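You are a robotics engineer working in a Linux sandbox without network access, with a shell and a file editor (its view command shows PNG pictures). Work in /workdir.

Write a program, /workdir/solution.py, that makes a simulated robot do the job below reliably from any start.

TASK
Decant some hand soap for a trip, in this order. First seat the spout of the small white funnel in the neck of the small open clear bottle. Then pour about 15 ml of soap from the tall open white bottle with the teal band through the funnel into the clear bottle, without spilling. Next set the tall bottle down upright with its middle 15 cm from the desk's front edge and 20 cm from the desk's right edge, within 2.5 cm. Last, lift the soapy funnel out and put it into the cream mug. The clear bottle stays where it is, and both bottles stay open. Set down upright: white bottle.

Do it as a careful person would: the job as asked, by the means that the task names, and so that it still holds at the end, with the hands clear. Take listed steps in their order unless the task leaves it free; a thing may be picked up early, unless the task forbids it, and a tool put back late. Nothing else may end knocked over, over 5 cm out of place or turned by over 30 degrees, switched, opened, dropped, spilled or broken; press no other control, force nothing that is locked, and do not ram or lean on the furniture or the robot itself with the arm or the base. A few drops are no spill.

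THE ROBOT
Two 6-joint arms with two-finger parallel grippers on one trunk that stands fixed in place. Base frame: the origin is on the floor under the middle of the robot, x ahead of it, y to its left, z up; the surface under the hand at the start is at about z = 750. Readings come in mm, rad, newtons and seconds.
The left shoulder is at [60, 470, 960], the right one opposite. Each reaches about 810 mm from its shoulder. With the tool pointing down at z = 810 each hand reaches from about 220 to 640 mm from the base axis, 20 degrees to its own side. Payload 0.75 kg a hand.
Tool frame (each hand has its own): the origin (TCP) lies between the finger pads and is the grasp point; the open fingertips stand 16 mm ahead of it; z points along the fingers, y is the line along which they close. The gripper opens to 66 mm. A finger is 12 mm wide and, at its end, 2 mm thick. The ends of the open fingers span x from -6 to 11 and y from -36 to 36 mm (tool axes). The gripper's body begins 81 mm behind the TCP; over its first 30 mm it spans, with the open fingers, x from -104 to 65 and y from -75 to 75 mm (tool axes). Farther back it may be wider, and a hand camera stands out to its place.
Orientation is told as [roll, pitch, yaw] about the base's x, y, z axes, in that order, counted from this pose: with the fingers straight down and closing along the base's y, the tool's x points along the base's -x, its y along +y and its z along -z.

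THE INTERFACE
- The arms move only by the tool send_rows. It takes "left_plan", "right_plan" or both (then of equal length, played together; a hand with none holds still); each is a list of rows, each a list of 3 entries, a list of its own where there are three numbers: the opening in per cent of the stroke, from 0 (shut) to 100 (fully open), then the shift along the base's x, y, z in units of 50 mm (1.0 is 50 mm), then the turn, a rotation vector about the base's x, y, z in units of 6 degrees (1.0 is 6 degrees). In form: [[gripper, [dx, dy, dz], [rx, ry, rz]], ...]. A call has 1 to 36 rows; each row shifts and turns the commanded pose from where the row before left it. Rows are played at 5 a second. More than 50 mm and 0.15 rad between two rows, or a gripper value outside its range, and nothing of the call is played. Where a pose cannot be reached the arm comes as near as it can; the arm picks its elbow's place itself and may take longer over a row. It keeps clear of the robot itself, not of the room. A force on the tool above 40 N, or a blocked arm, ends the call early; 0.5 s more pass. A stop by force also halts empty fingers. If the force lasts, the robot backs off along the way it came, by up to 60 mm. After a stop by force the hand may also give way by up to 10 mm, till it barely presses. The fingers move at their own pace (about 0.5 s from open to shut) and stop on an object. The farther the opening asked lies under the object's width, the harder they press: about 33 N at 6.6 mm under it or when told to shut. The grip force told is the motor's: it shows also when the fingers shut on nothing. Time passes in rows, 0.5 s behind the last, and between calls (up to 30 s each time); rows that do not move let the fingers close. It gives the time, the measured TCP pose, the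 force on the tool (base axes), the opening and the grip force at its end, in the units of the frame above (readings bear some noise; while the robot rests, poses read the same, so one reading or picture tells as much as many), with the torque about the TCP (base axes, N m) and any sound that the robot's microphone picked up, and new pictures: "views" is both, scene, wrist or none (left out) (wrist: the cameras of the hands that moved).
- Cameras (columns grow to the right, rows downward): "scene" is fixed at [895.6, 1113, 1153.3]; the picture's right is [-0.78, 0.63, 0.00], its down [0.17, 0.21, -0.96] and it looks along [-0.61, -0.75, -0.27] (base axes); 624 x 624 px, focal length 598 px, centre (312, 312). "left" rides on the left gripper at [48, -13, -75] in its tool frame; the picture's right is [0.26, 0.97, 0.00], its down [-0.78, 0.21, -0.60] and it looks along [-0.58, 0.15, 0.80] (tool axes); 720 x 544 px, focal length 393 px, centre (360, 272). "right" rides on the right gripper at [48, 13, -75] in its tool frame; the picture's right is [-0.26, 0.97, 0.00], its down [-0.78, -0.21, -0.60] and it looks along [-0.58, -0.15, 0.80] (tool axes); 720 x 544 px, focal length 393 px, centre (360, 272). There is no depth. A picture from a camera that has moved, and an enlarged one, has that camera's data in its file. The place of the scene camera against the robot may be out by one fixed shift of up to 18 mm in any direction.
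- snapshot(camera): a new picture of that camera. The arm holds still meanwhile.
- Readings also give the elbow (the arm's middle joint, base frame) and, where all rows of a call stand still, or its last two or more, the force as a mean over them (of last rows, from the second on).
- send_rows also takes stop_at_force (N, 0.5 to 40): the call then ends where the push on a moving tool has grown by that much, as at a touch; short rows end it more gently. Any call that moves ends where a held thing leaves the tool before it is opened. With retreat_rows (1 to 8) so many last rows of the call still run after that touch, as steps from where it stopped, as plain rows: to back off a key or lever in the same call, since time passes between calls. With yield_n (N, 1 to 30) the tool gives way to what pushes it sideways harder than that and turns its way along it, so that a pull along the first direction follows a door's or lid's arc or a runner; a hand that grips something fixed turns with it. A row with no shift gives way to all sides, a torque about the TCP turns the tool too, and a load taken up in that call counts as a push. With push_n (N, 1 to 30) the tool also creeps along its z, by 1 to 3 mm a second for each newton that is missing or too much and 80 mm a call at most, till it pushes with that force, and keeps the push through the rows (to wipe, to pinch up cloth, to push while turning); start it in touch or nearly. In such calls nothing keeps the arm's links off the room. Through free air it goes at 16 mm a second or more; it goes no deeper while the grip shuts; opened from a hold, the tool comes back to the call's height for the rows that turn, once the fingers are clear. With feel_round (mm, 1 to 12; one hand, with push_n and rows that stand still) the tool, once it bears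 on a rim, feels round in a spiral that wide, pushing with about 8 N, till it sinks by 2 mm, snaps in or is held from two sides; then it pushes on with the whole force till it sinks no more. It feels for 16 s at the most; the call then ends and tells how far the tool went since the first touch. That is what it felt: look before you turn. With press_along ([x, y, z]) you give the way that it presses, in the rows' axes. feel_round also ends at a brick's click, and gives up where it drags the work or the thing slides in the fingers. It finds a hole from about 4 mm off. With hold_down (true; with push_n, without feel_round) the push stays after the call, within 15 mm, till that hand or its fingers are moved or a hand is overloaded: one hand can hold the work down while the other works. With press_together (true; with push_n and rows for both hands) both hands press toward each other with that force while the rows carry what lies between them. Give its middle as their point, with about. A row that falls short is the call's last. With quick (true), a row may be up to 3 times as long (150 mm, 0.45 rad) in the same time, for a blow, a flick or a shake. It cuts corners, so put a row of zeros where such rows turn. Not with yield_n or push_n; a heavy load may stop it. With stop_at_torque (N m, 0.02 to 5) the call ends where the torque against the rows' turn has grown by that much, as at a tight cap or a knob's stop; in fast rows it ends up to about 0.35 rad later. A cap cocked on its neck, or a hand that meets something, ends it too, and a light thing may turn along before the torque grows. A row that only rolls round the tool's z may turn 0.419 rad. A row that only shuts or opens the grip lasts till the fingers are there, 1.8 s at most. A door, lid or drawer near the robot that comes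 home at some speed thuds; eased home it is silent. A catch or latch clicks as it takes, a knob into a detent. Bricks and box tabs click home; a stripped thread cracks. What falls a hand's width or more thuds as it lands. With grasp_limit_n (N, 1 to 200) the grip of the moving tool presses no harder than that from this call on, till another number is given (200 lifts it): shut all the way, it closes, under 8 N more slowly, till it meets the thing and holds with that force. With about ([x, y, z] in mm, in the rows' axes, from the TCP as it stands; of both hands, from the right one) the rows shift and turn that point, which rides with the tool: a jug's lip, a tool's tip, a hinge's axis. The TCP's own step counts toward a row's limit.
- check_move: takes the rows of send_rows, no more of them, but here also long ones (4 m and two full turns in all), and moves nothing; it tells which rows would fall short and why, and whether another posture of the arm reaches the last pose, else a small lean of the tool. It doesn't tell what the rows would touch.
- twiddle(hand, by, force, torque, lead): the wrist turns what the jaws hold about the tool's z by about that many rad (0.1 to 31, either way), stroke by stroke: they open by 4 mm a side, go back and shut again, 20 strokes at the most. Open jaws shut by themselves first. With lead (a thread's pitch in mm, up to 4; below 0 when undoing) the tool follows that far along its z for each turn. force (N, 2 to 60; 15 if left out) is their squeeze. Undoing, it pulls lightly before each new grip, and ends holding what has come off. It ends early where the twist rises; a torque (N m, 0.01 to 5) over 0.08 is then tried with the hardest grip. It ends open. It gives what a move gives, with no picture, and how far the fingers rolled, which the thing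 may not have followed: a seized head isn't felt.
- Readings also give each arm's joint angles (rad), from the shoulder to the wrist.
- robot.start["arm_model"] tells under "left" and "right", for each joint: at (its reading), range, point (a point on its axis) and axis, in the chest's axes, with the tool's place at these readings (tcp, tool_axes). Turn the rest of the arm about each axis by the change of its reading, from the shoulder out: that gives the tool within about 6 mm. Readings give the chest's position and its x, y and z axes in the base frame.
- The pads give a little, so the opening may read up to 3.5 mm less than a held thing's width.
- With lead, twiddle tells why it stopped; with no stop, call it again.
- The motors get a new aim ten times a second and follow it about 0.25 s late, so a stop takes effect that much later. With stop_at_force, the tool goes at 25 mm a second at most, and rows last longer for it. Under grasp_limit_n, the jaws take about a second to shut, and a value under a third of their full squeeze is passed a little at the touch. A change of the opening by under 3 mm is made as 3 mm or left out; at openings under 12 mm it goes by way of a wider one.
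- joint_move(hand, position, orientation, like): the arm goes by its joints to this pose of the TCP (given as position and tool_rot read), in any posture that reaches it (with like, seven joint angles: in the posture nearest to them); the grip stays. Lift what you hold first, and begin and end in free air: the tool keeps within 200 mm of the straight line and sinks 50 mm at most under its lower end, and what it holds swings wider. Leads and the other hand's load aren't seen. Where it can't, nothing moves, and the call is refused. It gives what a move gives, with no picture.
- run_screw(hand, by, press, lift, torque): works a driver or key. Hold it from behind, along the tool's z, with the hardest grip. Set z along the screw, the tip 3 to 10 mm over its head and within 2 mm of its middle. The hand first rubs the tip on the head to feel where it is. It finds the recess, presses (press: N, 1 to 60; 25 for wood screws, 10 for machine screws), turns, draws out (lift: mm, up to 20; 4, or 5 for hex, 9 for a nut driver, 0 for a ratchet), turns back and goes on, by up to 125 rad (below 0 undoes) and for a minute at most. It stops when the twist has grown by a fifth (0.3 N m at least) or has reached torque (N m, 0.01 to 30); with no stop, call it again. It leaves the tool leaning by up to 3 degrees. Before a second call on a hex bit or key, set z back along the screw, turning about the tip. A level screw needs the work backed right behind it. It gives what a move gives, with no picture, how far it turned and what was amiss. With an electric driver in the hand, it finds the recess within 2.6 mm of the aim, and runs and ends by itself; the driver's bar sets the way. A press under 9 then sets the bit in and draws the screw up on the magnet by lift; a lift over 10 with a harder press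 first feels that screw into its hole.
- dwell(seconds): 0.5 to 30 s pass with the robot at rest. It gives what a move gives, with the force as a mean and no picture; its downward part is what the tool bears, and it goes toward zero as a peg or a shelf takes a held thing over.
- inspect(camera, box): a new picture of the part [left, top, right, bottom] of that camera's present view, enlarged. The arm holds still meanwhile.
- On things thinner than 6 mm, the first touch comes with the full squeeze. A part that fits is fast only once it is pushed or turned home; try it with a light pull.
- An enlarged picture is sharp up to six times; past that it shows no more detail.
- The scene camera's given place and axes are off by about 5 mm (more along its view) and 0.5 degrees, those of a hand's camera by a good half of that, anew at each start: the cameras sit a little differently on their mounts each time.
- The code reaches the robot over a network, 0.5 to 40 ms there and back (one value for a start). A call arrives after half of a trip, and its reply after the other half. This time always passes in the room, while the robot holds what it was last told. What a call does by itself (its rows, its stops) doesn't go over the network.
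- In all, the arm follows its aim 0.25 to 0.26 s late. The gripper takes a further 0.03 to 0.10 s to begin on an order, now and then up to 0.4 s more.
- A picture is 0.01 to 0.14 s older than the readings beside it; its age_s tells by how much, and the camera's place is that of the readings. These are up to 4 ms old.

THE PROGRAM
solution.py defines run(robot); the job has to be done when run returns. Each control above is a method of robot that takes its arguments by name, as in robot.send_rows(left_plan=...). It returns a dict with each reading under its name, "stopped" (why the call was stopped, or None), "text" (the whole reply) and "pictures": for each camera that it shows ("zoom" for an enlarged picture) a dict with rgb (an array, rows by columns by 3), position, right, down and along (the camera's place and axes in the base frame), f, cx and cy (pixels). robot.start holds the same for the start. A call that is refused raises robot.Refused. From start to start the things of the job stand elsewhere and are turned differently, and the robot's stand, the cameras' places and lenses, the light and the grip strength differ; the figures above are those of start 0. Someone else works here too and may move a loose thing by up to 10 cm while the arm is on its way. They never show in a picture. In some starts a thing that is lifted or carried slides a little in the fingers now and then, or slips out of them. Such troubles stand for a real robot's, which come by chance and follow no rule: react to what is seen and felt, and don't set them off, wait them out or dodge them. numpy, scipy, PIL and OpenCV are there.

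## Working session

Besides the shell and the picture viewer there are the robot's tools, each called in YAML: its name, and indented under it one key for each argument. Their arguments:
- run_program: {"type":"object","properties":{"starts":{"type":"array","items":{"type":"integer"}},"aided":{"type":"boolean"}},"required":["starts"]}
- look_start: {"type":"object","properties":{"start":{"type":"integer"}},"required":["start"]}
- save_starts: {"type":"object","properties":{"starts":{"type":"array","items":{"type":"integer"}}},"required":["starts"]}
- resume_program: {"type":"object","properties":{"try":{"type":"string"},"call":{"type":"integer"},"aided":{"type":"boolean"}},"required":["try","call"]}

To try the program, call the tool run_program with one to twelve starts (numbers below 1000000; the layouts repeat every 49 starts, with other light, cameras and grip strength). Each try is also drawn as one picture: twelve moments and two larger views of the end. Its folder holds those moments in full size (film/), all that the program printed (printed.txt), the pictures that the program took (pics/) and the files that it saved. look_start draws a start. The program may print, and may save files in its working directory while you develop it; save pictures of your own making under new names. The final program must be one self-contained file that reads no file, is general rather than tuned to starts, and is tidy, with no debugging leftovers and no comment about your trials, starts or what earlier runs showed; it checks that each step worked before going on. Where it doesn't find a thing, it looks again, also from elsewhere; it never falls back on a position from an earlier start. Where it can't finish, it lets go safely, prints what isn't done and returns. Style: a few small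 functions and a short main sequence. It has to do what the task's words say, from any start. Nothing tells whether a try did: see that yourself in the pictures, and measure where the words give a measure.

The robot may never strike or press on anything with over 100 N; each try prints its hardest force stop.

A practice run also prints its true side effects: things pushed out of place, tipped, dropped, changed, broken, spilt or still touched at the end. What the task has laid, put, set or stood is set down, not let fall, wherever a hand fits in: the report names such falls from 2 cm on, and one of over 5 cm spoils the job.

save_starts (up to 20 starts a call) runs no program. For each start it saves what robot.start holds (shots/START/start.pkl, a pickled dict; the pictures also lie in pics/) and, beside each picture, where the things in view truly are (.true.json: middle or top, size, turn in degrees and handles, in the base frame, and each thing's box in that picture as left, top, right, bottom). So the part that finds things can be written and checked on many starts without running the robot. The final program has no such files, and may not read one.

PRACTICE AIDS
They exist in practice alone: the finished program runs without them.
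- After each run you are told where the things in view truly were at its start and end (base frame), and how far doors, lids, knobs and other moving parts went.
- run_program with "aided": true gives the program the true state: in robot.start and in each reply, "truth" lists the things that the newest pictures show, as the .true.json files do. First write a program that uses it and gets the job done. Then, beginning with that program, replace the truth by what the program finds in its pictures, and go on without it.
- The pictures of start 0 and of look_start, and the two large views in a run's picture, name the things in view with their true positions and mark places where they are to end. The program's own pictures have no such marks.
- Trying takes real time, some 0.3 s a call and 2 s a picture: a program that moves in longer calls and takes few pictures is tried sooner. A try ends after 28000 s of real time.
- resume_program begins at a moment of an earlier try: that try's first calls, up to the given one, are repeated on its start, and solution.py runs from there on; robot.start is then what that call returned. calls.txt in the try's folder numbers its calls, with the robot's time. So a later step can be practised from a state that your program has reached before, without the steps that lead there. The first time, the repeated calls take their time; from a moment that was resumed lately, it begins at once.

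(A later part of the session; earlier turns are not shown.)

View /workdir/dev/m.png

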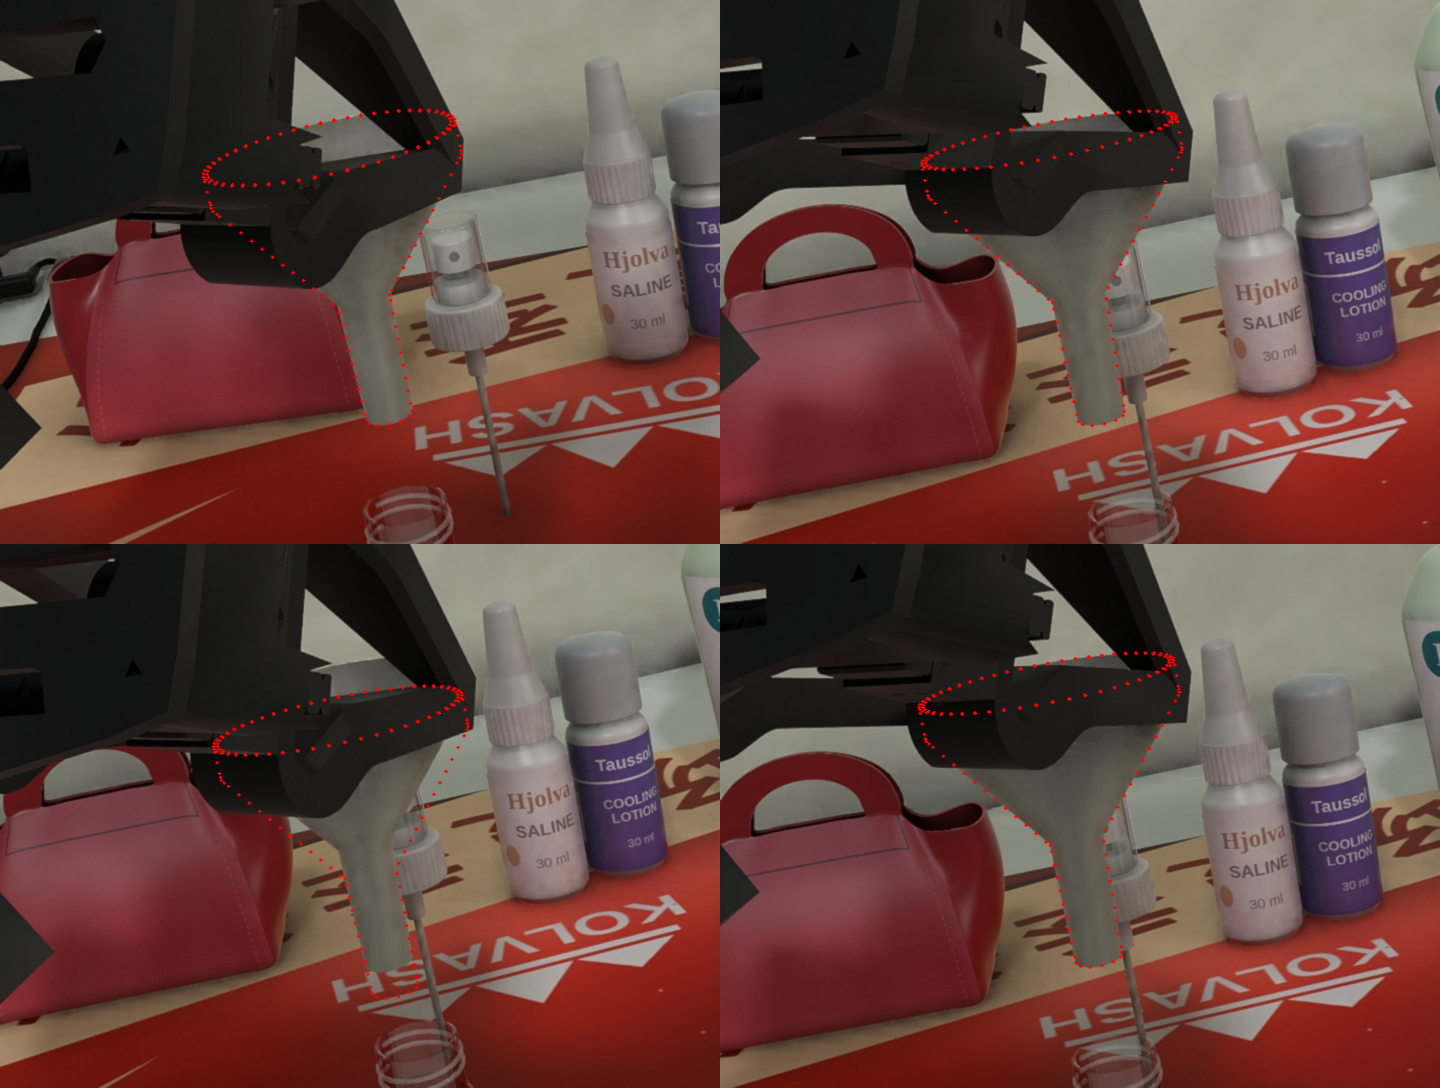

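```bash
cd /workdir; wc -l src/*.py; cat src/a_geometry.py src/b_arm.py
```

```text
   92 src/a_geometry.py
  160 src/b_arm.py
  290 src/c_vision.py
  220 src/d_room.py
  331 src/e_steps.py
   48 src/f_main.py
 1141 total
"""Decant hand soap: seat the funnel, pour 15 ml, set the tall bottle down, put the funnel into the mug.

Lengths are in mm, poses are 4 x 4 matrices in the base frame. All places come from the hand cameras.
"""
import itertools
from collections import namedtuple
from contextlib import suppress

import cv2
import numpy as np
from scipy.ndimage import (gaussian_filter, gaussian_filter1d, map_coordinates, maximum_filter1d, minimum_filter1d,
                           uniform_filter1d)
from scipy.optimize import least_squares, lsq_linear
from scipy.spatial.transform import Rotation

DESK = 750.0
STAND_FRONT, STAND_TOP = 177.0, 832.0  # the plate that the arms stand on
X, Y, UP = np.eye(3)
DOWN = np.diag([-1.0, 1.0, -1.0])


class Trouble(Exception):
    """A step did not work."""


# ---------------------------------------------------------------- geometry

def length(v):
    return np.linalg.norm(v, axis=-1)


def unit(v):
    return v / length(v)[..., None]


def spin(axis, angle=1.0):
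    """Rotation matrices about an axis, for one angle or an array of them."""
    vectors = np.nan_to_num(np.asarray(angle, float)[..., None] * axis)
    return Rotation.from_rotvec(vectors.reshape(-1, 3)).as_matrix().reshape(vectors.shape + (3,))


def turn_between(a, b):
    return Rotation.from_matrix(b[:3, :3] @ a[:3, :3].T).as_rotvec()


def pose(position=(0, 0, 0), axes=np.eye(3)):
    out = np.zeros(np.broadcast_shapes(np.shape(position)[:-1], np.shape(axes)[:-2]) + (4, 4))
    out[..., :3, :3], out[..., :3, 3], out[..., 3, 3] = axes, position, 1
    return out


def carry(frame, points):
    """Points of a frame, told in the frame's parent."""
    return np.asarray(points, float) @ np.swapaxes(frame[..., :3, :3], -1, -2) + (
        frame[..., None, :3, 3] if np.ndim(points) > 1 else frame[..., :3, 3])


def raised(frame, height):
    return pose(np.multiply.outer(height, UP)) @ frame


def backed(frame, distance):
    return frame @ pose(np.multiply.outer(distance, -UP))


def heading(yaw):
    return spin(UP, np.radians(yaw))[..., 0]


def tool(yaw, lean):
    """Tool axes leaning from straight down toward a heading (degrees), with the camera underneath."""
    return spin(UP, np.radians(yaw)) @ spin(-Y, np.radians(lean)) @ DOWN


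def tilt_of(frame):
    return np.degrees(np.arctan2(length(frame[..., :2, 2]), frame[..., 2, 2]))


def levelled(frame, position):
    """A frame put upright at a position by the least turn."""
    return pose(position, spin(unit(np.cross(frame[:3, 2], UP) + 1e-12), np.radians(tilt_of(frame))) @ frame[:3, :3])


def between(a, b, steps):
    share = np.arange(1, steps + 1) / steps
    return pose(a[:3, 3] + np.outer(share, b[:3, 3] - a[:3, 3]), spin(turn_between(a, b), share) @ a[:3, :3])


def combinations(*choices):
    return [np.array(column, float) for column in zip(*itertools.product(*choices))]


# ---------------------------------------------------------------- arms

JOINTS = [0, 1, 3, 4, 5, 6]
UPPER_ARM, FOREARM, HAND = np.array([59.5, 0.0, 300.0]), 300.0, 199.7
PLAY = np.array([1.5, 21.0, 6.0, 1.0, 1.5, 1.0]) / 1000  # how far an aim must lead each joint to overcome friction
LOOSE = PLAY > 0.003
OPEN = 66.0
FINGER_BALLS = np.array([(4, 2, 10, 7), (3, 5, -6, 11), (1, 10, -26, 18), (0, 16, -54, 27)], float)
BODY_BALLS = np.array([(0, 50, -95, 30), (0, -50, -95, 30), (0, 0, -100, 38), (50, 0, -85, 24), (-82, 0, -118, 32),
                       (-45, 0, -140, 28), (0, 0, -150, 42), (0, 0, -200, 42)], float)


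def both_fingers(parts, opening):
    """Rows (x, y from the inner face, z, ...) of one finger, for both fingers in the tool frame."""
    one = parts + np.eye(parts.shape[1])[1] * opening / 2
    return np.vstack([one, one * (1 - 2 * np.eye(parts.shape[1])[1])])


class Arm:
    """Kinematics and motion of one arm. Angles and poses are the real ones: the readings plus the joints' offsets."""

    def __init__(self, robot, hand):
        self.robot, self.hand, self.other = robot, hand, None
        self.side = 1 if hand == 'left' else -1
        model = robot.start['arm_model'][hand]
        self.shoulder = np.add(model['point'][1], robot.start['chest position'])
        self.limits = np.array(model['range'])[JOINTS]
        self.signs = np.array([-self.side, 1, 1, -self.side, 1, -self.side])
        self.offset, self.grip, self.claim = np.zeros(6), 100.0, ()  # claim: postures that the other arm has to leave free
        self.holds, self.held, self.width = None, None, 0  # what is in the fingers, its pose in the tool frame, the grip's width
        self.read(robot.start)
        self.mount = self.told_mount = np.linalg.inv(self.pose) @ picture_pose(robot.start['pictures'][hand])
        self.aim, self.arrived, self.slack = self.q, self.q, np.zeros(6)

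    def links(self, q):
        """Elbow, wrist and the tool's pose for joint angles."""
        a = np.moveaxis(q * self.signs, -1, 0)
        upper = spin(UP, a[0]) @ spin(Y, a[1])
        fore = upper @ spin(Y, a[2])
        axes = fore @ spin(UP, a[3]) @ spin(Y, a[4]) @ spin(UP, a[5])
        elbow = self.shoulder + upper @ UPPER_ARM
        wrist = elbow + FOREARM * fore[..., 2]
        return elbow, wrist, pose(wrist + HAND * axes[..., 2], axes)

    def joints(self, frame):
        """Joint angles for tool poses, with the wrist always bent the same way; NaN out of reach."""
        x, y, z = np.moveaxis(frame[..., :3, 3] - HAND * frame[..., :3, 2] - self.shoulder, -1, 0)
        upper, crook = length(UPPER_ARM), np.arctan2(UPPER_ARM[0], UPPER_ARM[2])
        cosine = (x * x + y * y + z * z - upper ** 2 - FOREARM ** 2) / (2 * upper * FOREARM)
        fold = np.arccos(np.where(np.abs(cosine) < 1, cosine, np.nan))
        base = np.arctan2(y, x)
        lift = np.arctan2(np.hypot(x, y), z) - np.arctan2(FOREARM * np.sin(fold), upper + FOREARM * np.cos(fold))
        m = spin(-Y, lift + fold) @ spin(-UP, base) @ frame[..., :3, :3]
        return np.stack([base, lift - crook, fold + crook, np.arctan2(m[..., 1, 2], m[..., 0, 2]),
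                         np.arccos(np.clip(m[..., 2, 2], -1, 1)), np.arctan2(m[..., 2, 1], -m[..., 2, 0])], -1) * self.signs

    def ease(self, q):
        """How far (rad) postures are from joint limits, a stretched elbow, a straight wrist and self-contact."""
        q = q - self.offset
        limit = np.minimum(q - self.limits[:, 0], self.limits[:, 1] - q).min(-1) - 0.06
        others = (q[..., 2] - 0.72, q[..., 4] - 0.22, 1.45 + q[..., 4] * np.cos(q[..., 5]))
        return np.nan_to_num(np.min([limit, *others], 0), nan=-1.0)

    def balls(self, q):
        """Balls (x, y, z, radius) that cover the fingers, the hand, the forearm and what is held."""
        elbow, wrist, frame = self.links(np.nan_to_num(q))
        hand = np.vstack([both_fingers(FINGER_BALLS, self.opening), BODY_BALLS])
        if self.holds:
            hand = np.vstack([hand, *(np.r_[carry(self.held, z * UP), r] for r, z in self.holds.balls)])
        fore = wrist[..., None, :] + (elbow - wrist)[..., None, :] * np.array([[0.2], [0.45], [0.7], [1.0]])
        centres = np.concatenate([carry(frame, hand[:, :3]), fore], -2)
        return np.concatenate([centres, np.broadcast_to(np.r_[hand[:, 3], [40] * 4][:, None], centres[..., :1].shape)], -1)

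    def read(self, reply):
        self.opening = reply[self.hand + '_opening']
        axes = Rotation.from_euler('xyz', reply[self.hand + '_tool_rot']).as_matrix() @ DOWN
        self.locate(pose(reply[self.hand + '_position'], axes))

    def locate(self, told):
        self.q = self.joints(told) + self.offset
        self.pose = self.links(self.q)[2]

    def play(self, aims, rest=0, **options):
        """Send joint aims as rows."""
        rows, frames = [], self.links(np.array([self.aim, *aims]) - self.offset)[2]
        for a, b in zip(frames, frames[1:]):
            shift, turn = b[:3, 3] - a[:3, 3], turn_between(a, b)
            n = int(max(length(shift) / 49, length(turn) / 0.148)) + 1
            rows += [[self.grip, (shift / 50 / n).tolist(), (np.degrees(turn) / 6 / n).tolist()]] * n
        rows += [[self.grip, [0, 0, 0], [0, 0, 0]]] * rest
        for i in range(0, len(rows), 36):
            reply = self.robot.send_rows(**{self.hand + '_plan': rows[i:i + 36]}, **options)
            self.read(reply)
            self.other.read(reply)
            slipped = self.holds and self.opening < self.width - 6
            if reply['stopped'] or slipped:
                self.aim, self.arrived, self.slack = self.q, self.q, np.zeros(6)
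                self.holds = None if slipped else self.holds
                raise Trouble(reply['stopped'] or 'what was held slipped out')
        self.aim = aims[-1] if len(aims) else self.aim

    def follow(self, path, rest=0):
        """Go through joint postures, leading each joint by its play. At rest, the joints creep and use some of it up."""
        self.slack = np.clip(self.slack - (self.q - self.arrived) * LOOSE, -PLAY, PLAY)
        sag, aims = self.aim - self.q - self.slack, []
        for q, step in zip(path, np.diff([self.q, *path], axis=0)):
            self.slack = np.clip(self.slack + PLAY * step / 0.0006, -PLAY, PLAY)
            aims.append(q + sag + self.slack)
        self.play(aims, rest)
        self.arrived = self.q

    def settle(self):
        """Take the lead off the joints, so that they creep no more."""
        lead, self.slack = self.slack, np.zeros(6)
        self.play([self.aim - lead], 3)
        self.arrived = self.q

    def trace(self, frames, rest=0):
        """Go through tool poses, one per row."""
        path = self.joints(frames)
        if self.ease(path).min() < -0.15 or np.abs(np.diff([self.q, *path], axis=0)).max() > 0.6:
            raise Trouble(f'the {self.hand} arm cannot follow its path')
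        self.follow(path, rest)

    def move(self, goal, step=25.0, within=None):
        """Go straight to a pose at so many mm a row, then correct till it is within so many mm."""
        span = max(length(goal[:3, 3] - self.pose[:3, 3]), 300 * length(turn_between(self.pose, goal)))
        self.trace(between(self.pose, goal, int(span / step) + 1))
        for _ in range(6 if within else 0):
            if max(length(goal[:3, 3] - self.pose[:3, 3]), 70 * length(turn_between(self.pose, goal))) < within:
                break
            self.trace(goal[None])

    def nudge(self, point, shift):
        """Shift a point of the tool a little: by the wrist, with the shoulder going one way only and the elbow still."""
        frames = self.links(self.q + np.eye(6) / 1000)[2] @ np.linalg.inv(self.pose)
        slopes = np.c_[carry(frames, point) - point, Rotation.from_matrix(frames[:, :3, :3]).as_rotvec()].T * 1000
        weight, up = np.array([1, 1, 0.2, 10, 10, 10]), float(shift[2] > 0)
        bounds = [-1, -up, 0, -1, -1, -1], [1, 1 - up, 1e-9, 1, 1, 1]
        step = lsq_linear(slopes * weight[:, None], np.r_[shift, 0, 0, 0] * weight, bounds).x
        self.follow(self.q + np.outer([0.5, 1], step), 1)

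    def dip(self, point, depth):
        """Lower a point of the tool a little by the shoulder alone, so that nothing goes sideways if it is stopped."""
        self.follow(self.q + np.outer([0.5, 1], np.eye(6)[1] * depth / length((point - self.shoulder)[:2])), 1)

    def glide(self, way):
        """Go through a few joint postures, straight in joint space."""
        self.follow(np.vstack([np.linspace(a, b, int((np.abs(b - a) * [14, 14, 12, 8, 9, 8]).max()) + 2)[1:]
                               for a, b in zip(way, way[1:])]))

    def set_opening(self, mm, squeeze=200):
        self.grip = float(np.clip(mm / OPEN * 100, 0, 100))
        self.play([], 1, grasp_limit_n=squeeze)
        self.play([], 3)

    def calibrate(self, offset, mount):
        self.offset, self.mount = offset, mount
        self.q, self.aim, self.arrived = self.q + offset, self.aim + offset, self.arrived + offset
        self.pose = self.links(self.q)[2]
```

```bash
cd /workdir; cat src/c_vision.py
```

```text
# ---------------------------------------------------------------- seeing

# A round thing, all as (radius, height): its profile, its open rims, and cylinders (with their x) and balls that cover it.
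# Of a clear wall both faces show: walls tells how far inside the profile.
Shape = namedtuple('Shape', 'name profile rims bulk balls walls', defaults=((), (0,)))
FUNNEL = Shape('funnel', ((4.8, 0), (5.4, 25.3), (25.5, 51.5), (25.5, 58)), ((25.5, 58), (24.7, 58)), ((26, 58, 0),), ((6, 6), (26, 52)))
CLEAR = Shape('clear bottle', ((12.8, 0.5), (14.55, 3), (14.55, 55.3), (9, 66.2), (9, 78)),
              tuple((9.3, z, 2.65) for z in (70.55, 71.45, 73.2, 74.1)), ((15, 78, 0),), walls=(0, 0.55))
TALL = Shape('tall bottle', ((33, 0), (35, 3), (35, 129), (34.2, 134), (32.3, 138.5), (14, 164.8), (14, 180)),
             ((14, 180), (13, 180)), ((35, 150, 0), (14, 180, 0)), ((40, 28), (38, 62), (38, 95), (37, 128), (15, 170)))
MUG = Shape('mug', ((36, 0), (39, 4), (39, 95)), ((39, 95), (35, 95)), ((39, 95, 0), (10, 86, 50), (12, 84, 66)))
HANDLE = [(46, 0, 81), (52, 0, 81), (58, 0, 79), (65, 0, 74), (70, 0, 66), (72, 0, 56), (69, 0, 44), (62, 0, 31), (52, 0, 21)]


class View:
    """A picture of a hand camera; free marks the part that the fingers do not hide."""

    def __init__(self, picture, arm):
        self.arm, self.q, self.opening = arm, arm.q - arm.offset, arm.opening
        self.f, self.centre = picture['f'], np.array([picture['cx'], picture['cy']]) - 0.5
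        self.light = cv2.GaussianBlur(picture['rgb'].astype(np.float32), (0, 0), 0.7)
        self.place()

    def place(self, shift=(0, 0, 0)):
        """Take the camera's pose from the arm's present calibration."""
        self.tool = pose(shift) @ self.arm.links(self.q + self.arm.offset)[2]
        self.camera = self.tool @ self.arm.mount
        self.eye, self.free = self.camera[:3, 3], np.ones(self.light.shape[:2], np.float32)
        for finger in both_fingers(finger_edges([-1, 75]).reshape(-1, 3), self.opening).reshape(2, -1, 3):
            self.hide(carry(self.tool, finger))

    def hide(self, points):
        """Mark what lies behind a convex body as hidden."""
        if np.min((points - self.eye) @ self.camera[:3, 2]) > 2:
            cv2.fillConvexPoly(self.free, cv2.convexHull(self.project(points).astype(np.int32)), 0.0)

    def project(self, points):
        seen = (points - self.eye) @ self.camera[:3, :3]
        return self.centre + self.f * seen[..., :2] / np.maximum(seen[..., 2:], 1.0)

    def rays(self, pixels):
        """Directions to pixels, in the camera's frame."""
        return unit(np.c_[(pixels - self.centre) / self.f, np.ones(len(pixels))])


def finger_edges(back):
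    """The four long edges of a finger so far behind its tip, with y counted from the tip's inner face."""
    tip = np.array([(9.0, 1.1, 16), (9.0, 0, 16), (-0.9, 0, 16), (-0.9, 1.1, 16)])
    return tip + np.multiply.outer(back, [(0.2, 0.44, -1), (0.2, 0.09, -1), (-0.34, 0.09, -1), (-0.34, 0.44, -1)])


def sample(image, pixels):
    """Values of an image at any array of pixels; zero outside."""
    flat = np.resize(pixels.astype(np.float32), (pixels.size // 2000 + 1, 1000, 2))
    values = cv2.remap(image, flat, None, cv2.INTER_LINEAR).reshape((-1,) + image.shape[2:])
    return values[:pixels.size // 2].reshape(pixels.shape[:-1] + image.shape[2:])


def skin(shape, place):
    """Points all round a shape."""
    return carry(place, np.vstack([(r + 1) * heading(np.arange(0, 360, 15)) + z * UP for r, z in shape.profile]))


def picture_pose(picture):
    return pose(picture['position'], Rotation.from_matrix(np.transpose([picture[k] for k in ('right', 'down', 'along')])).as_matrix())


def outline(shape, eye, step):
    """Points and tangents of the edges of a shape that show from an eye, in the shape's frame."""
    def circle(r, z, pitch=0):
        turn = np.linspace(0, 1, max(12, int(2 * np.pi * r / step)), endpoint=False)
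        return r * heading(360 * turn) + np.outer(z + pitch * turn, UP), heading(360 * turn + 90)
    above = eye[2] > shape.profile[-1][1]
    parts = [circle(r, z) for r, z in shape.profile[:-1 if above else None]]
    for (r0, z0), (r1, z1) in zip(shape.profile, shape.profile[1:]):
        cosine = (r0 + (r0 - r1) / (z1 - z0) * (z0 - eye[2])) / (length(eye[:2]) + 1e-6)
        for side in (-1, 1) if abs(cosine) < 1 else ():
            out = heading(np.degrees(np.arctan2(eye[1], eye[0]) + side * np.arccos(cosine)))
            edge = (r1 - r0) * out + (z1 - z0) * UP
            n = int(length(edge) / step) + 1
            parts.append((r0 * out + z0 * UP + np.outer((np.arange(n) + 0.5) / n, edge), np.tile(unit(edge), (n, 1))))
    points, tangents = map(np.vstack, zip(*parts))
    reach = np.geomspace(0.6, 200, 30)
    line = points[:, None] + unit(eye - points)[:, None] * np.r_[-reach, reach][:, None]
    radii, heights = np.transpose(shape.profile)
    shows = np.all(length(line[..., :2]) > np.interp(line[..., 2], heights, radii, left=0, right=0) - 0.15, 1)
    faces = [((points - wall * unit(points * [1, 1, 0]))[shows], tangents[shows]) for wall in shape.walls]
    return map(np.vstack, zip(*faces, *(circle(*rim) for rim in shape.rims if above)))


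def edge_scan(view, shape, place, reach):
    """Edge strength along the normals of an outline in half pixels, and how the outline moves with the place."""
    height = shape.profile[-1][1]
    scale = view.f / length(view.eye - carry(place, UP * height / 2))
    local, tangents = outline(shape, carry(np.linalg.inv(place), view.eye), max(height / 60, 3 / scale))
    pixels = view.project(carry(place, local))
    along = unit(view.project(carry(place, local + 0.1 * tangents)) - pixels + 1e-9)
    normal = along[:, ::-1] * [1, -1]
    shift = np.stack([np.sum((view.project(carry(place, local + e)) - pixels) * normal, 1) * 20 for e in np.eye(3) / 10], 1)
    tilt = np.cross(local - height * UP, shift)[:, :2]
    half = int(reach * scale) + 8
    scan = pixels[:, None] + normal[:, None] * np.arange(-half, half + 0.1, 0.5)[:, None]
    light = np.mean([sample(view.light, scan + along[:, None] * s) for s in range(-2, 3)], 0)
    slope = np.sqrt(np.mean(np.gradient(light, 0.5, axis=1) ** 2, -1))
    seen = minimum_filter1d(sample(view.free, scan), 9) > 0.99
    edge = slope ** 2 / (slope ** 2 + 4) * (slope / (maximum_filter1d(slope, 7) + 1e-6)) ** 2
    parts = np.where(seen, edge - 0.7 * uniform_filter1d(edge, 25), 0.1), slope * seen, np.c_[shift, tilt]
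    return [part[seen.mean(1) > 0.3] for part in parts]


def best_step(scans, sigma, share, done):
    """The change of place that lays the outlines on most edges, by a shrinking random search."""
    rng, moves = np.random.default_rng(0), np.vstack([scan[2] for scan in scans])
    tries = rng.normal(size=(2500, 5)) * sigma * share
    for blur in np.geomspace(max(share * np.sqrt(np.mean((moves * sigma) ** 2) / 20), 1.5), 1.0, 6):
        score = -0.5 * np.sum(((tries + done) / sigma) ** 2, 1) / blur
        for edge, _, move in scans:
            columns = np.clip(tries @ move.T + edge.shape[1] / 2, 0, edge.shape[1] - 1).astype(int)
            score += gaussian_filter1d(edge, blur)[np.arange(len(edge)), columns].sum(1)
        elite = tries[np.argsort(-score)[:60]]
        cover = np.linalg.inv(moves.T @ moves / len(moves) / blur ** 2 + np.diag(4 / (share * sigma) ** 2))
        tries = np.vstack([elite, np.repeat(elite, 25, 0) + rng.normal(size=(1500, 5)) @ np.linalg.cholesky(cover).T])
    return elite[0]


def last_step(scans, sigma, done):
    """The change of place that brings the outlines nearest to the edges beside them, by least squares."""
    slope = np.vstack([s[:, s.shape[1] // 2 - 4:s.shape[1] // 2 + 5] for _, s, _ in scans])
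    moves, peak = np.vstack([scan[2] for scan in scans]), 1 + np.argmax(slope[:, 1:-1], 1)
    a, b, c = (slope[np.arange(len(peak)), peak + i] for i in (-1, 0, 1))
    miss = peak - 4 + np.clip((c - a) / (2 * (2 * b - a - c) + 1e-6), -0.5, 0.5)
    trust, step = (b >= np.maximum(a, c)) * (a * c > 0) * b ** 2 / (b ** 2 + 4) / 4, np.zeros(5)
    for _ in range(3):
        weighted = moves.T * trust / (1 + ((miss - moves @ step) / 1.5) ** 2)
        step = np.linalg.solve(weighted @ moves + np.diag(sigma ** -2), weighted @ miss - done / sigma ** 2)
    return step


def fit(views, shape, place, spread, lean=0.02):
    """The place of a shape near a guess (spread in mm, lean in rad), and how well its edges show there (0 to 1)."""
    sigma, done = np.r_[np.broadcast_to(spread, 3), lean, lean] + 1e-6, np.zeros(5)
    top = pose(UP * shape.profile[-1][1])
    for share in (1.0, 0.6, 0.25, 0, 0):
        scans = [edge_scan(view, shape, place, 2.5 * share * sigma[:3].max()) for view in views]
        if sum(len(scan[0]) for scan in scans) < 10:
            return place, 0.0
        step = best_step(scans, sigma, share, done) if share else last_step(scans, sigma, done)
        done, place = done + step, place @ top @ pose(step[:3], spin(np.r_[step[3:], 0])) @ np.linalg.inv(top)
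    seen = np.concatenate([slope[:, 16] > 0 for _, slope, _ in scans])
    edges = np.concatenate([edge[:, 15:18].max(1) for edge, _, _ in scans])
    return place, edges[seen].sum() / max(seen.sum(), 70)


def edge_directions(view, blur):
    """Edge strength with its direction as a doubled angle, so that edges add up whichever side is the bright one."""
    slope = (cv2.Sobel(view.light, cv2.CV_32F, 1, 0) + 1j * cv2.Sobel(view.light, cv2.CV_32F, 0, 1)) / 8
    square = np.mean(slope ** 2, -1) * cv2.erode(view.free, np.ones((7, 7)))
    square /= gaussian_filter(np.abs(square), 2.5) + 1.5
    return gaussian_filter(square, blur) - 0.6 * gaussian_filter(square, 3 * blur)


def agreement(view, shape, places, grid):
    """For many places at once: how well the outline of a shape lies along edges, and how much of it is in view."""
    middle = UP * shape.profile[-1][1] / 2
    eyes = np.einsum('nji,nj->ni', places[:, :3, :3], view.eye - places[:, :3, 3]) - middle
    facing = places @ pose(axes=spin(UP, np.arctan2(eyes[:, 1], eyes[:, 0])))
    kinds = np.rint(12 * np.arccos(unit(eyes)[:, 2])) + 100 * np.rint(3 * np.log(length(eyes)))
    shown = sample(view.free, view.project(carry(places, middle))) > 0
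    field = edge_directions(view, max(1.2, 0.45 * grid * view.f / np.median(length(eyes))))
    field, result = np.dstack([field.real, field.imag, view.free]).astype(np.float32), np.zeros((2, len(places)))
    for kind in np.unique(kinds[shown]):
        which = np.flatnonzero(shown & (kinds == kind))
        eye = np.mean([length(eyes[which, :2]), 0 * which, eyes[which, 2]], 1) + middle
        points, tangents = outline(shape, eye, middle[2] / 5)
        pixels = view.project(carry(facing[which], points))
        u, v = np.moveaxis(unit(view.project(carry(facing[which], points + 0.1 * tangents)) - pixels + 1e-9), -1, 0)
        real, imaginary, free = np.moveaxis(sample(field, pixels), -1, 0)
        result[:, which] = np.mean([real * (v * v - u * u) - imaginary * 2 * u * v, free], -1)
    return result


def search(views, shape, places, grid=4, count=1):
    """The best of many places for a shape over all views, far from each other, each with how well it shows there."""
    total, weight = sum(agreement(view, shape, places, grid) for view in views)
    score, middles = total / (weight + 0.3 * np.sqrt(len(views))), carry(places, UP * shape.profile[-1][1] / 2)
    for _ in range(count):
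        best = np.argmax(score)
        yield places[best], score[best]
        score[length(middles - middles[best]) < 40] = 0


def best_of(found):
    return max(found, key=lambda pair: pair[1])


def locate(views, shape, guess, spread, lean):
    """Fit a shape near a guess; if its edges show poorly there, search farther round."""
    near, steps = fit(views, shape, guess, spread, lean), np.linspace(-1, 1, 21) * (2 * spread + 10)
    if near[1] > 0.42:
        return near
    far = search(views, shape, pose(np.transpose(combinations(steps, steps, steps))) @ guess, steps[11])
    return best_of([near, fit(views, shape, next(far)[0], 3, 2 * lean), fit(views, shape, guess, 2 * spread, 3 * lean)])


def turn_to_handle(views, place):
    """Turn the mug's place so that its x axis points along the handle, which shows as two edges side by side."""
    turned, score = place @ pose(axes=spin(UP, np.radians(np.arange(0, 360, 3)))), 0
    for view in views:
        line, field = view.project(carry(turned, HANDLE)), edge_directions(view, 1.5)
        across = unit(np.gradient(line, axis=1) + 1e-9)[..., ::-1] * [1, -1]
        sides = line + np.multiply.outer([(5, -5), (7.5, -7.5)], across * view.f / length(view.eye - carry(place, 60 * UP)))
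        edges = np.real((sample(field.real, sides) - 1j * sample(field.imag, sides)) * (across @ [1, 1j]) ** 2)
        score += edges.max(0).sum((0, 2))
    return turned[np.argmax(gaussian_filter1d(score, 1, mode='wrap'))]


def desk_edge(views, axis, across, along):
    """Where the bright top of the desk begins, going along the x or y axis (0 or 1), and how sharply (0 to 1)."""
    grid = np.multiply.outer(across, (X, Y)[axis])[:, None] + np.multiply.outer(along, (Y, X)[axis]) + DESK * UP
    steps, weight = 0, 0.3
    for view in views:
        free = cv2.erode(sample(view.free, view.project(grid)), np.ones((5, 5)))
        light = gaussian_filter(np.log(sample(view.light.min(-1), view.project(grid)) + 10), 1)
        steps, weight = steps + free * np.tanh(6 * np.gradient(light, axis=0)), weight + free
    score = gaussian_filter1d(np.mean(steps / weight, 1), 1)
    return across[np.argmax(score)], score.max()


# ---------------------------------------------------------------- calibration

def camera_shift(views):
    """How far a camera sits off its nominal mount, from the outline of the dark fingers in front of it."""
    bright = np.max([view.light.max(-1) / np.percentile(view.light.max(-1), 90) for view in views], 0)
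    dark, view = (bright < 0.45).astype(np.uint8), views[0]
    depth = cv2.distanceTransform(dark, cv2.DIST_L2, 5) - cv2.distanceTransform(1 - dark, cv2.DIST_L2, 5)
    edges, tip = finger_edges(np.linspace(2, 30, 10)), finger_edges(0)
    points = both_fingers(np.vstack([edges[:, 0], edges[:, 2], np.linspace(tip[1], tip[2], 10)[1:-1]]), view.opening)

    def misfit(shift):
        pixels = view.project(carry(view.tool, points - shift))
        return np.r_[map_coordinates(depth, pixels.T[::-1], order=1, mode='nearest'), shift / 3]
    starts = np.transpose(combinations(*[np.arange(-9, 10, 3)] * 3))
    return least_squares(misfit, min(starts, key=lambda shift: np.abs(misfit(shift)).sum()), loss='soft_l1').x


def matches(views):
    """Features that two views share: the numbers of the views and the rays to them in each camera's frame."""
    sift, features, rows = cv2.SIFT_create(1500, contrastThreshold=0.02), [], []
    for view in views:
        grey = cv2.normalize(view.light.mean(-1), None, 0, 255, cv2.NORM_MINMAX, cv2.CV_8U)
        points, words = sift.detectAndCompute(grey, cv2.erode(view.free, np.ones((25, 25))).astype(np.uint8))
        features.append((view.rays(np.reshape([p.pt for p in points], (-1, 2)) - 0.25), words))
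    for (i, (a, words)), (j, (b, others)) in itertools.combinations(enumerate(features), 2):
        if min(len(a), len(b)) > 10:
            pairs = cv2.BFMatcher().knnMatch(words, others, k=2)
            rows += [(i, j, a[m.queryIdx], b[m.trainIdx]) for m, second in pairs if m.distance < 0.7 * second.distance][:80]
    if len(rows) < 100:
        raise Trouble('the cameras show too little')
    return map(np.array, zip(*rows))


def calibrate(arms, views):
    """Find the joint offsets and camera mounts with which all views agree and the desk has its known height."""
    first, second, a, b = matches(views)
    mounts = {arm: pose(camera_shift([view for view in views if view.arm is arm])) @ arm.mount for arm in arms}
    usual = np.array([0.02, 0.005, 0.005, 0.05, 0.03, 0.05, 0.004, 0.004, 0.004])

    def settings(x):
        return {arm: (p[:6], mounts[arm] @ pose(axes=spin(p[6:]))) for arm, p in zip(arms, x.reshape(-1, 9) * usual)}

    def misfit(x):
        chosen = settings(x)
        cameras = np.array([view.arm.links(view.q + chosen[view.arm][0])[2] @ chosen[view.arm][1] for view in views])
        u, v = (np.einsum('nij,nj->ni', cameras[k, :3, :3], rays) for k, rays in ((first, a), (second, b)))
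        base, across = cameras[second, :3, 3] - cameras[first, :3, 3], np.cross(u, v)
        apart = np.sum(base * across, 1) / np.hypot(length(np.cross(base, u)), length(np.cross(base, v)))
        height = cameras[first, 2, 3] + u[:, 2] * np.sum(np.cross(base, v) * across, 1) / length(across) ** 2
        return np.r_[apart * views[0].f, (height - DESK) * length(across)]
    x = np.zeros(9 * len(arms))
    for tolerance in np.geomspace(40, 2, 20):
        miss = misfit(x)
        weight = 0.7 / tolerance / (1 + (miss / tolerance) ** 2)
        slopes = np.array([(misfit(x + e / 1000) - miss) * 1000 * weight for e in np.eye(len(x))])
        x -= np.linalg.solve(slopes @ slopes.T + np.eye(len(x)), slopes @ (miss * weight) + x)
    for arm, setting in settings(x).items():
        arm.calibrate(*setting)
    for view in views:
        view.place()
    return np.median(np.abs(misfit(x)[:len(a)]))
```

```bash
cd /workdir; cat src/d_room.py src/f_main.py
```

```text
# ---------------------------------------------------------------- the room

# Tool poses (x, y, z, yaw, lean) of the left arm that overlook the desk; the right arm mirrors them. It waits in the last.
SURVEY = [(300, 90, 1050, -35, -12), (380, 120, 1060, -110, 0), (410, 280, 1070, -70, 8), (330, 270, 1080, 25, -18),
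          (400, 430, 1080, -115, -10), (250, 400, 1090, -35, 0)]
BESIDE_STAND = (300, 620, 1080, 112, 0)
YAWS = np.arange(-180.0, 180, 10)
LYING = np.radians(69)  # the tilt of the funnel when it lies on its side
BAND, NECK = 55.0, 171.5  # the heights at which the funnel and the tall bottle are gripped
FIRST_TILT, LAST_TILT = 65, 112  # between these, the tall bottle starts to pour
MOUTH, SEATED = 78.0, 52.0  # the clear bottle's height, and that of the spout's tip when the funnel sits in it


class Room:
    """The arms and the known places of the things; plans ways between them and looks at them."""

    def __init__(self, robot):
        self.robot, self.places, self.origins, self.corner = robot, {}, {}, None
        self.poured, self.tilt, self.stowed = 0.0, FIRST_TILT, False
        self.left, self.right = self.arms = Arm(robot, 'left'), Arm(robot, 'right')
        self.right.other, self.left.other = self.arms

    def holder(self, shape):
        return next((arm for arm in self.arms if arm.holds is shape), None)

    def clearance(self, arm, balls, skip=()):
        """Least gap between balls and the desk, the stand, the things, the other arm and the desk's crowded back."""
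        other = arm.other
        centres, (x, _, z, radius) = balls[..., :3], np.moveaxis(balls, -1, 0)
        back = self.places[CLEAR][0, 3] if CLEAR in self.places else -np.inf
        gaps = [z - DESK, np.maximum(x - STAND_FRONT, z - STAND_TOP), np.maximum(back + 70 - x, z - DESK - 105),
                np.maximum(back + 150 - x, z - DESK - 210)]
        for shape, place in self.places.items():
            if shape not in skip:
                local = carry(np.linalg.inv(place), centres)
                gaps += [np.hypot(np.maximum(length(local[..., :2] - [out, 0]) - r, 0),
                                  np.maximum(np.abs(local[..., 2] - h / 2) - h / 2, 0)) for r, h, out in shape.bulk]
        if other not in skip:
            gaps += [length(centres - ball[:3]) - ball[3] - 10 for q in (other.q, *other.claim) for ball in other.balls(q)]
        return (np.min(gaps, 0) - radius).min(-1)

    def margin(self, arm, paths, skip=()):
        """How much room paths of tool poses (..., steps, 4, 4) leave, to things and to the arm's limits."""
        q = arm.joints(paths)
        comfort = np.fmin(20 + 100 * arm.ease(q), 27 * q[..., 2] - 7)  # a stretched arm is unsteady
        room = np.minimum(self.clearance(arm, arm.balls(q), skip), comfort).min(-1)
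        return np.where(np.all(np.abs(np.diff(q, axis=-2)) < 0.8, (-1, -2)), room, -99)

    def travel(self, arm, goal, skip=()):
        """Go to a tool pose by the shortest of many ways that leaves room."""
        end = arm.joints(goal)
        if arm.ease(end) < -0.15:
            raise Trouble(f'the {arm.hand} arm does not reach')
        rng = np.random.default_rng(0)
        detours = (rng.normal(size=(160, 2, 6)) * [0.3, 0.25, 0.3, 0, 0, 0] + [0, -0.4, 0.15, 0, 0, 0]) * np.linspace(0, 1.3, 160)[:, None, None]
        vias = arm.q + rng.uniform([0, 0.7], [0.3, 1], (160, 2))[..., None] * (end - arm.q) + detours
        vias = vias[(arm.ease(vias).min(1) > 0) | (np.arange(160) == 0)]
        ways = np.stack(np.broadcast_arrays(arm.q, vias[:, 0], vias[:, 1], end), 1)
        q = np.linspace(ways[:, :-1], ways[:, 1:], 14, axis=2)
        gaps, spans = self.clearance(arm, arm.balls(q), skip), length(np.diff(ways, axis=1)[..., :3])
        best = np.argmin(np.sum(spans * (1 + np.mean(np.maximum(35 - gaps, 0) ** 2, -1) / 10), 1))
        if gaps[best].min() < min(gaps[best, 0, 0], gaps[best, -1, -1], 10) - 5:
            raise Trouble(f'the {arm.hand} arm has no free way')
        arm.glide(ways[best])

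    def ferry(self, arm, goal, skip=()):
        """Go to a tool pose in straight lines, across at the lowest height that leaves room."""
        for lift in range(0, 161, 20):
            way = [arm.pose, raised(arm.pose, lift), raised(goal, lift), goal]
            gap = min(self.margin(arm, np.array(way[::3])[:, None], skip).min() - 3, 12)
            if self.margin(arm, np.vstack([between(a, b, 10) for a, b in zip(way, way[1:])]), skip) > gap:
                for frame in way[1:] if lift else [goal]:
                    arm.move(frame, 14)
                return
        raise Trouble(f'the {arm.hand} arm has no free way')

    def park(self, arm, shift=0, post=SURVEY[-1]):
        x, y, z, yaw, lean = post
        self.travel(arm, pose([x + shift, y * arm.side, z], tool((yaw + shift / 2) * arm.side, lean)))

    def viewpoint(self, arm, target, distance, elevation, cost=lambda yaw: 0):
        """Take a camera to where it has a free sight of a point."""
        yaw, rise, span, off = combinations(YAWS, elevation + np.array([-13, -5, 0, 6, 14]), distance * 1.2 ** np.arange(6), (19, 34))
        axes = tool(yaw, 90 - rise - off)
        sight = np.einsum('nij,nj->ni', axes @ arm.mount[:3, :3], spin(X, np.radians(36.5 - off))[..., 2])
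        frames = pose(target - span[:, None] * sight - axes @ arm.mount[:3, 3], axes)
        line = target - sight[:, None] * np.linspace(50, span - 30, 20, axis=1)[..., None]
        free = self.clearance(arm, np.concatenate([line, np.zeros_like(line[..., :1])], -1), [CLEAR, FUNNEL])
        room = np.minimum(self.margin(arm, frames[:, None]), free + 5)
        best = np.argmax(np.minimum(room, 30) - 200 * (room < 8) - (rise - elevation) ** 2 / 10 - 25 * span / distance - cost(yaw))
        if room[best] < 8:
            raise Trouble(f'the {arm.hand} camera has no place to look from')
        note('viewpoint', arm.hand, yaw[best], rise[best], span[best], off[best], room[best])
        self.travel(arm, frames[best])
        arm.settle()
        return yaw[best]

    def look(self, arm, points=None, spread=0):
        """A new picture of a hand camera, enlarged round some points if given."""
        if points is None:
            reply = self.robot.snapshot(camera=arm.hand)
        else:
            whole = View(self.robot.start['pictures'][arm.hand], arm)
            pixels, size = whole.project(points), np.array(whole.free.shape[::-1])
            border = 10 + 2 * spread * whole.f / length(points - whole.eye).min()
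            box = np.r_[np.clip(pixels.min(0) - border, 0, size - 100), np.clip(pixels.max(0) + border, 100, size)]
            reply = self.robot.inspect(camera=arm.hand, box=box.astype(int).tolist())
        picture = reply['pictures'][arm.hand if points is None else 'zoom']
        arm.locate(picture_pose(picture) @ np.linalg.inv(arm.told_mount))
        return View(picture, arm)

    def place_of(self, shape):
        holder = self.holder(shape)
        return holder.pose @ holder.held if holder else self.places[shape]

    def see(self, arm, shape, spread, lean=0.01, least=0.3):
        """Correct the place of a thing, held or not, with an arm's camera."""
        guess, holder = self.place_of(shape), self.holder(shape)
        place, score = locate([self.look(arm, skin(shape, guess), spread)], shape, guess, spread, lean)
        note('see', arm.hand, shape.name, place, score)
        if score < least:
            raise Trouble(f'the {shape.name} is not where it was')
        if holder:
            holder.held = np.linalg.inv(holder.pose) @ place
        else:
            self.places[shape] = place
        return place


def resting_places(room, shape):
    """Batches of poses in which a thing may be, the usual ones first."""
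    x, y = combinations(range(180, 660, 4), range(-380, 540, 4))
    standing = pose(np.c_[x, y, np.full_like(x, DESK)])
    yield np.concatenate([standing, raised(standing, SEATED)]) if shape is FUNNEL and CLEAR in room.places else standing
    if shape is FUNNEL:
        x, y, yaw = combinations(range(180, 660, 6), range(-380, 540, 6), range(0, 360, 15))
        lying = pose(np.c_[x, y, np.full_like(x, DESK + 24)], spin(UP, np.radians(yaw)) @ spin(Y, LYING)) @ pose(-54 * UP)
        yield np.concatenate([lying, pose(lying[::24, :3, 3] * [1, 1, 0] + (DESK + 58) * UP, DOWN)])


def confirm(room, shape, place):
    """Whether a thing is at a place, by an enlarged look from above."""
    arms = [arm for arm in room.arms if not arm.holds]
    arm, room.places[shape] = min(arms, key=lambda arm: length(arm.shoulder - place[:3, 3])), place
    try:
        room.viewpoint(arm, carry(place, UP * shape.profile[-1][1] / 2), 330, 55)
        room.see(arm, shape, 6, 0.01 if tilt_of(place) < 1 else 0.1, least=0.36)
    except Trouble:
        del room.places[shape]
    room.park(arm)
    return shape in room.places


def find(room, views, shape):
    """Search views for a thing and note its place; look again at doubtful ones. A funnel in the air marks the clear bottle."""
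    if shape is CLEAR and FUNNEL in room.places and room.places[FUNNEL][2, 3] > DESK + 30 and tilt_of(room.places[FUNNEL]) < 14:
        room.places[CLEAR] = pose(np.r_[room.places[FUNNEL][:2, 3], DESK])
        return True
    found = []
    for places in resting_places(room, shape):
        found = sorted([*found, *search(views, shape, places, count=3)], key=lambda pair: -pair[1])
        note('search', shape.name, *found[0], found[1][1])
        if found[0][1] > 0.28:
            room.places[shape] = found[0][0]
            return True
    return any(confirm(room, shape, place) for place, score in found[:4] if score > 0.1)


def find_corner(room, views, shift):
    """Note the desk's front right corner. The front edge is taken beside the robot's stand, which may hide it elsewhere."""
    room.park(room.left, shift, BESIDE_STAND)
    front, sharp = desk_edge([room.look(room.left)], 0, np.arange(60, 340, 2.0), np.arange(660, 860, 2.0))
    room.park(room.left)
    right, sharp_too = desk_edge(views, 1, np.arange(-600, -200, 2.0), front + np.arange(60, 240, 2.0))
    note('corner', front, right, sharp, sharp_too)
    if min(sharp, sharp_too) > 0.3:
        room.corner = np.array([front, right, DESK])


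def overlook(room, shift):
    """Views of the desk from all posts of the free hands."""
    for arm in room.arms[::-1]:
        room.park(arm)
    for arm, post in itertools.product([arm for arm in room.arms if not arm.holds], SURVEY):
        room.park(arm, shift, post)
        yield room.look(arm)


def survey(room):
    """Look over the desk, from further places till all things are found. The first time, calibrate the arms."""
    views, missing = [], [shape for shape in (TALL, MUG, FUNNEL, CLEAR) if not room.holder(shape)]
    for shift in (0, 40, -35):
        views += overlook(room, shift)
        if not room.left.offset.any():
            note('calibration', calibrate(room.arms, views), *[np.degrees(arm.offset) for arm in room.arms])
        if room.corner is None:
            find_corner(room, views, shift)
        while missing and find(room, views, missing[0]):
            shape = missing.pop(0)
            for view in views if shape in (TALL, MUG) else ():
                view.hide(skin(shape, room.places[shape]))
            if shape is MUG:
                room.places[MUG] = turn_to_handle(views, room.places[MUG])
        if room.corner is not None and (not missing or (missing[0] is FUNNEL and room.poured and look_into_mug(room))):
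            return
    raise Trouble('cannot find the ' + (missing[0].name if missing else "desk's corner"))


def look_into_mug(room):
    """Whether the funnel lies in the mug: the floor of an empty mug shows no sharp edges."""
    room.park(room.right)
    room.viewpoint(room.left, carry(room.places[MUG], 60 * UP), 200, 82, lambda yaw: abs(yaw + 90) / 30)
    mug = room.see(room.left, MUG, 5)
    view = room.look(room.left, skin(MUG, mug))
    floor = np.multiply.outer(np.sqrt(np.linspace(0, 1, 25)), 24 * heading(np.arange(0, 360, 4))) + 8 * UP
    edges = np.percentile(sample(np.abs(edge_directions(view, 2)), view.project(carry(mug, floor))), 95)
    note('mug floor', edges)
    room.stowed = edges > 0.42
    return room.stowed


# ---------------------------------------------------------------- the job

def get_clear(room):
    """Stand the tall bottle back if it is held, and lift the hands off the things."""
    for arm in room.arms:
        arm.claim = ()
        if arm.holds is TALL:
            stand(room, arm, room.origins[TALL])
        if not arm.holds:
            arm.set_opening(OPEN)
        if arm.pose[2, 3] < DESK + 220:
            with suppress(Trouble):
                arm.move(raised(arm.pose, 50), 10)


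def persist(room, step):
    """Do a step; after trouble, start it again from a new look. Tell whether it got done."""
    for attempt in range(8):
        try:
            if attempt or not room.places:
                get_clear(room)
                survey(room)
            step(room)
            note('DONE', step.__name__)
            return True
        except (Trouble, room.robot.Refused) as trouble:
            print(f'{step.__name__}: {trouble}')
            note('TROUBLE', step.__name__, trouble)
    return False


def withdraw(room):
    """Put down what the hands still hold and take them away."""
    for arm in room.arms:
        with suppress(Trouble, room.robot.Refused):
            if arm.holds:
                stand(room, arm, room.origins[arm.holds])
            room.park(arm)


def run(robot):
    room, steps = Room(robot), [seat_funnel, pour, set_down, stow_funnel]
    while steps and persist(room, steps[0]):
        steps.pop(0)
    withdraw(room)
    print('not done: ' + ', '.join(step.__name__ for step in steps) if steps else f'done, {room.poured:.0f} ml poured')
```

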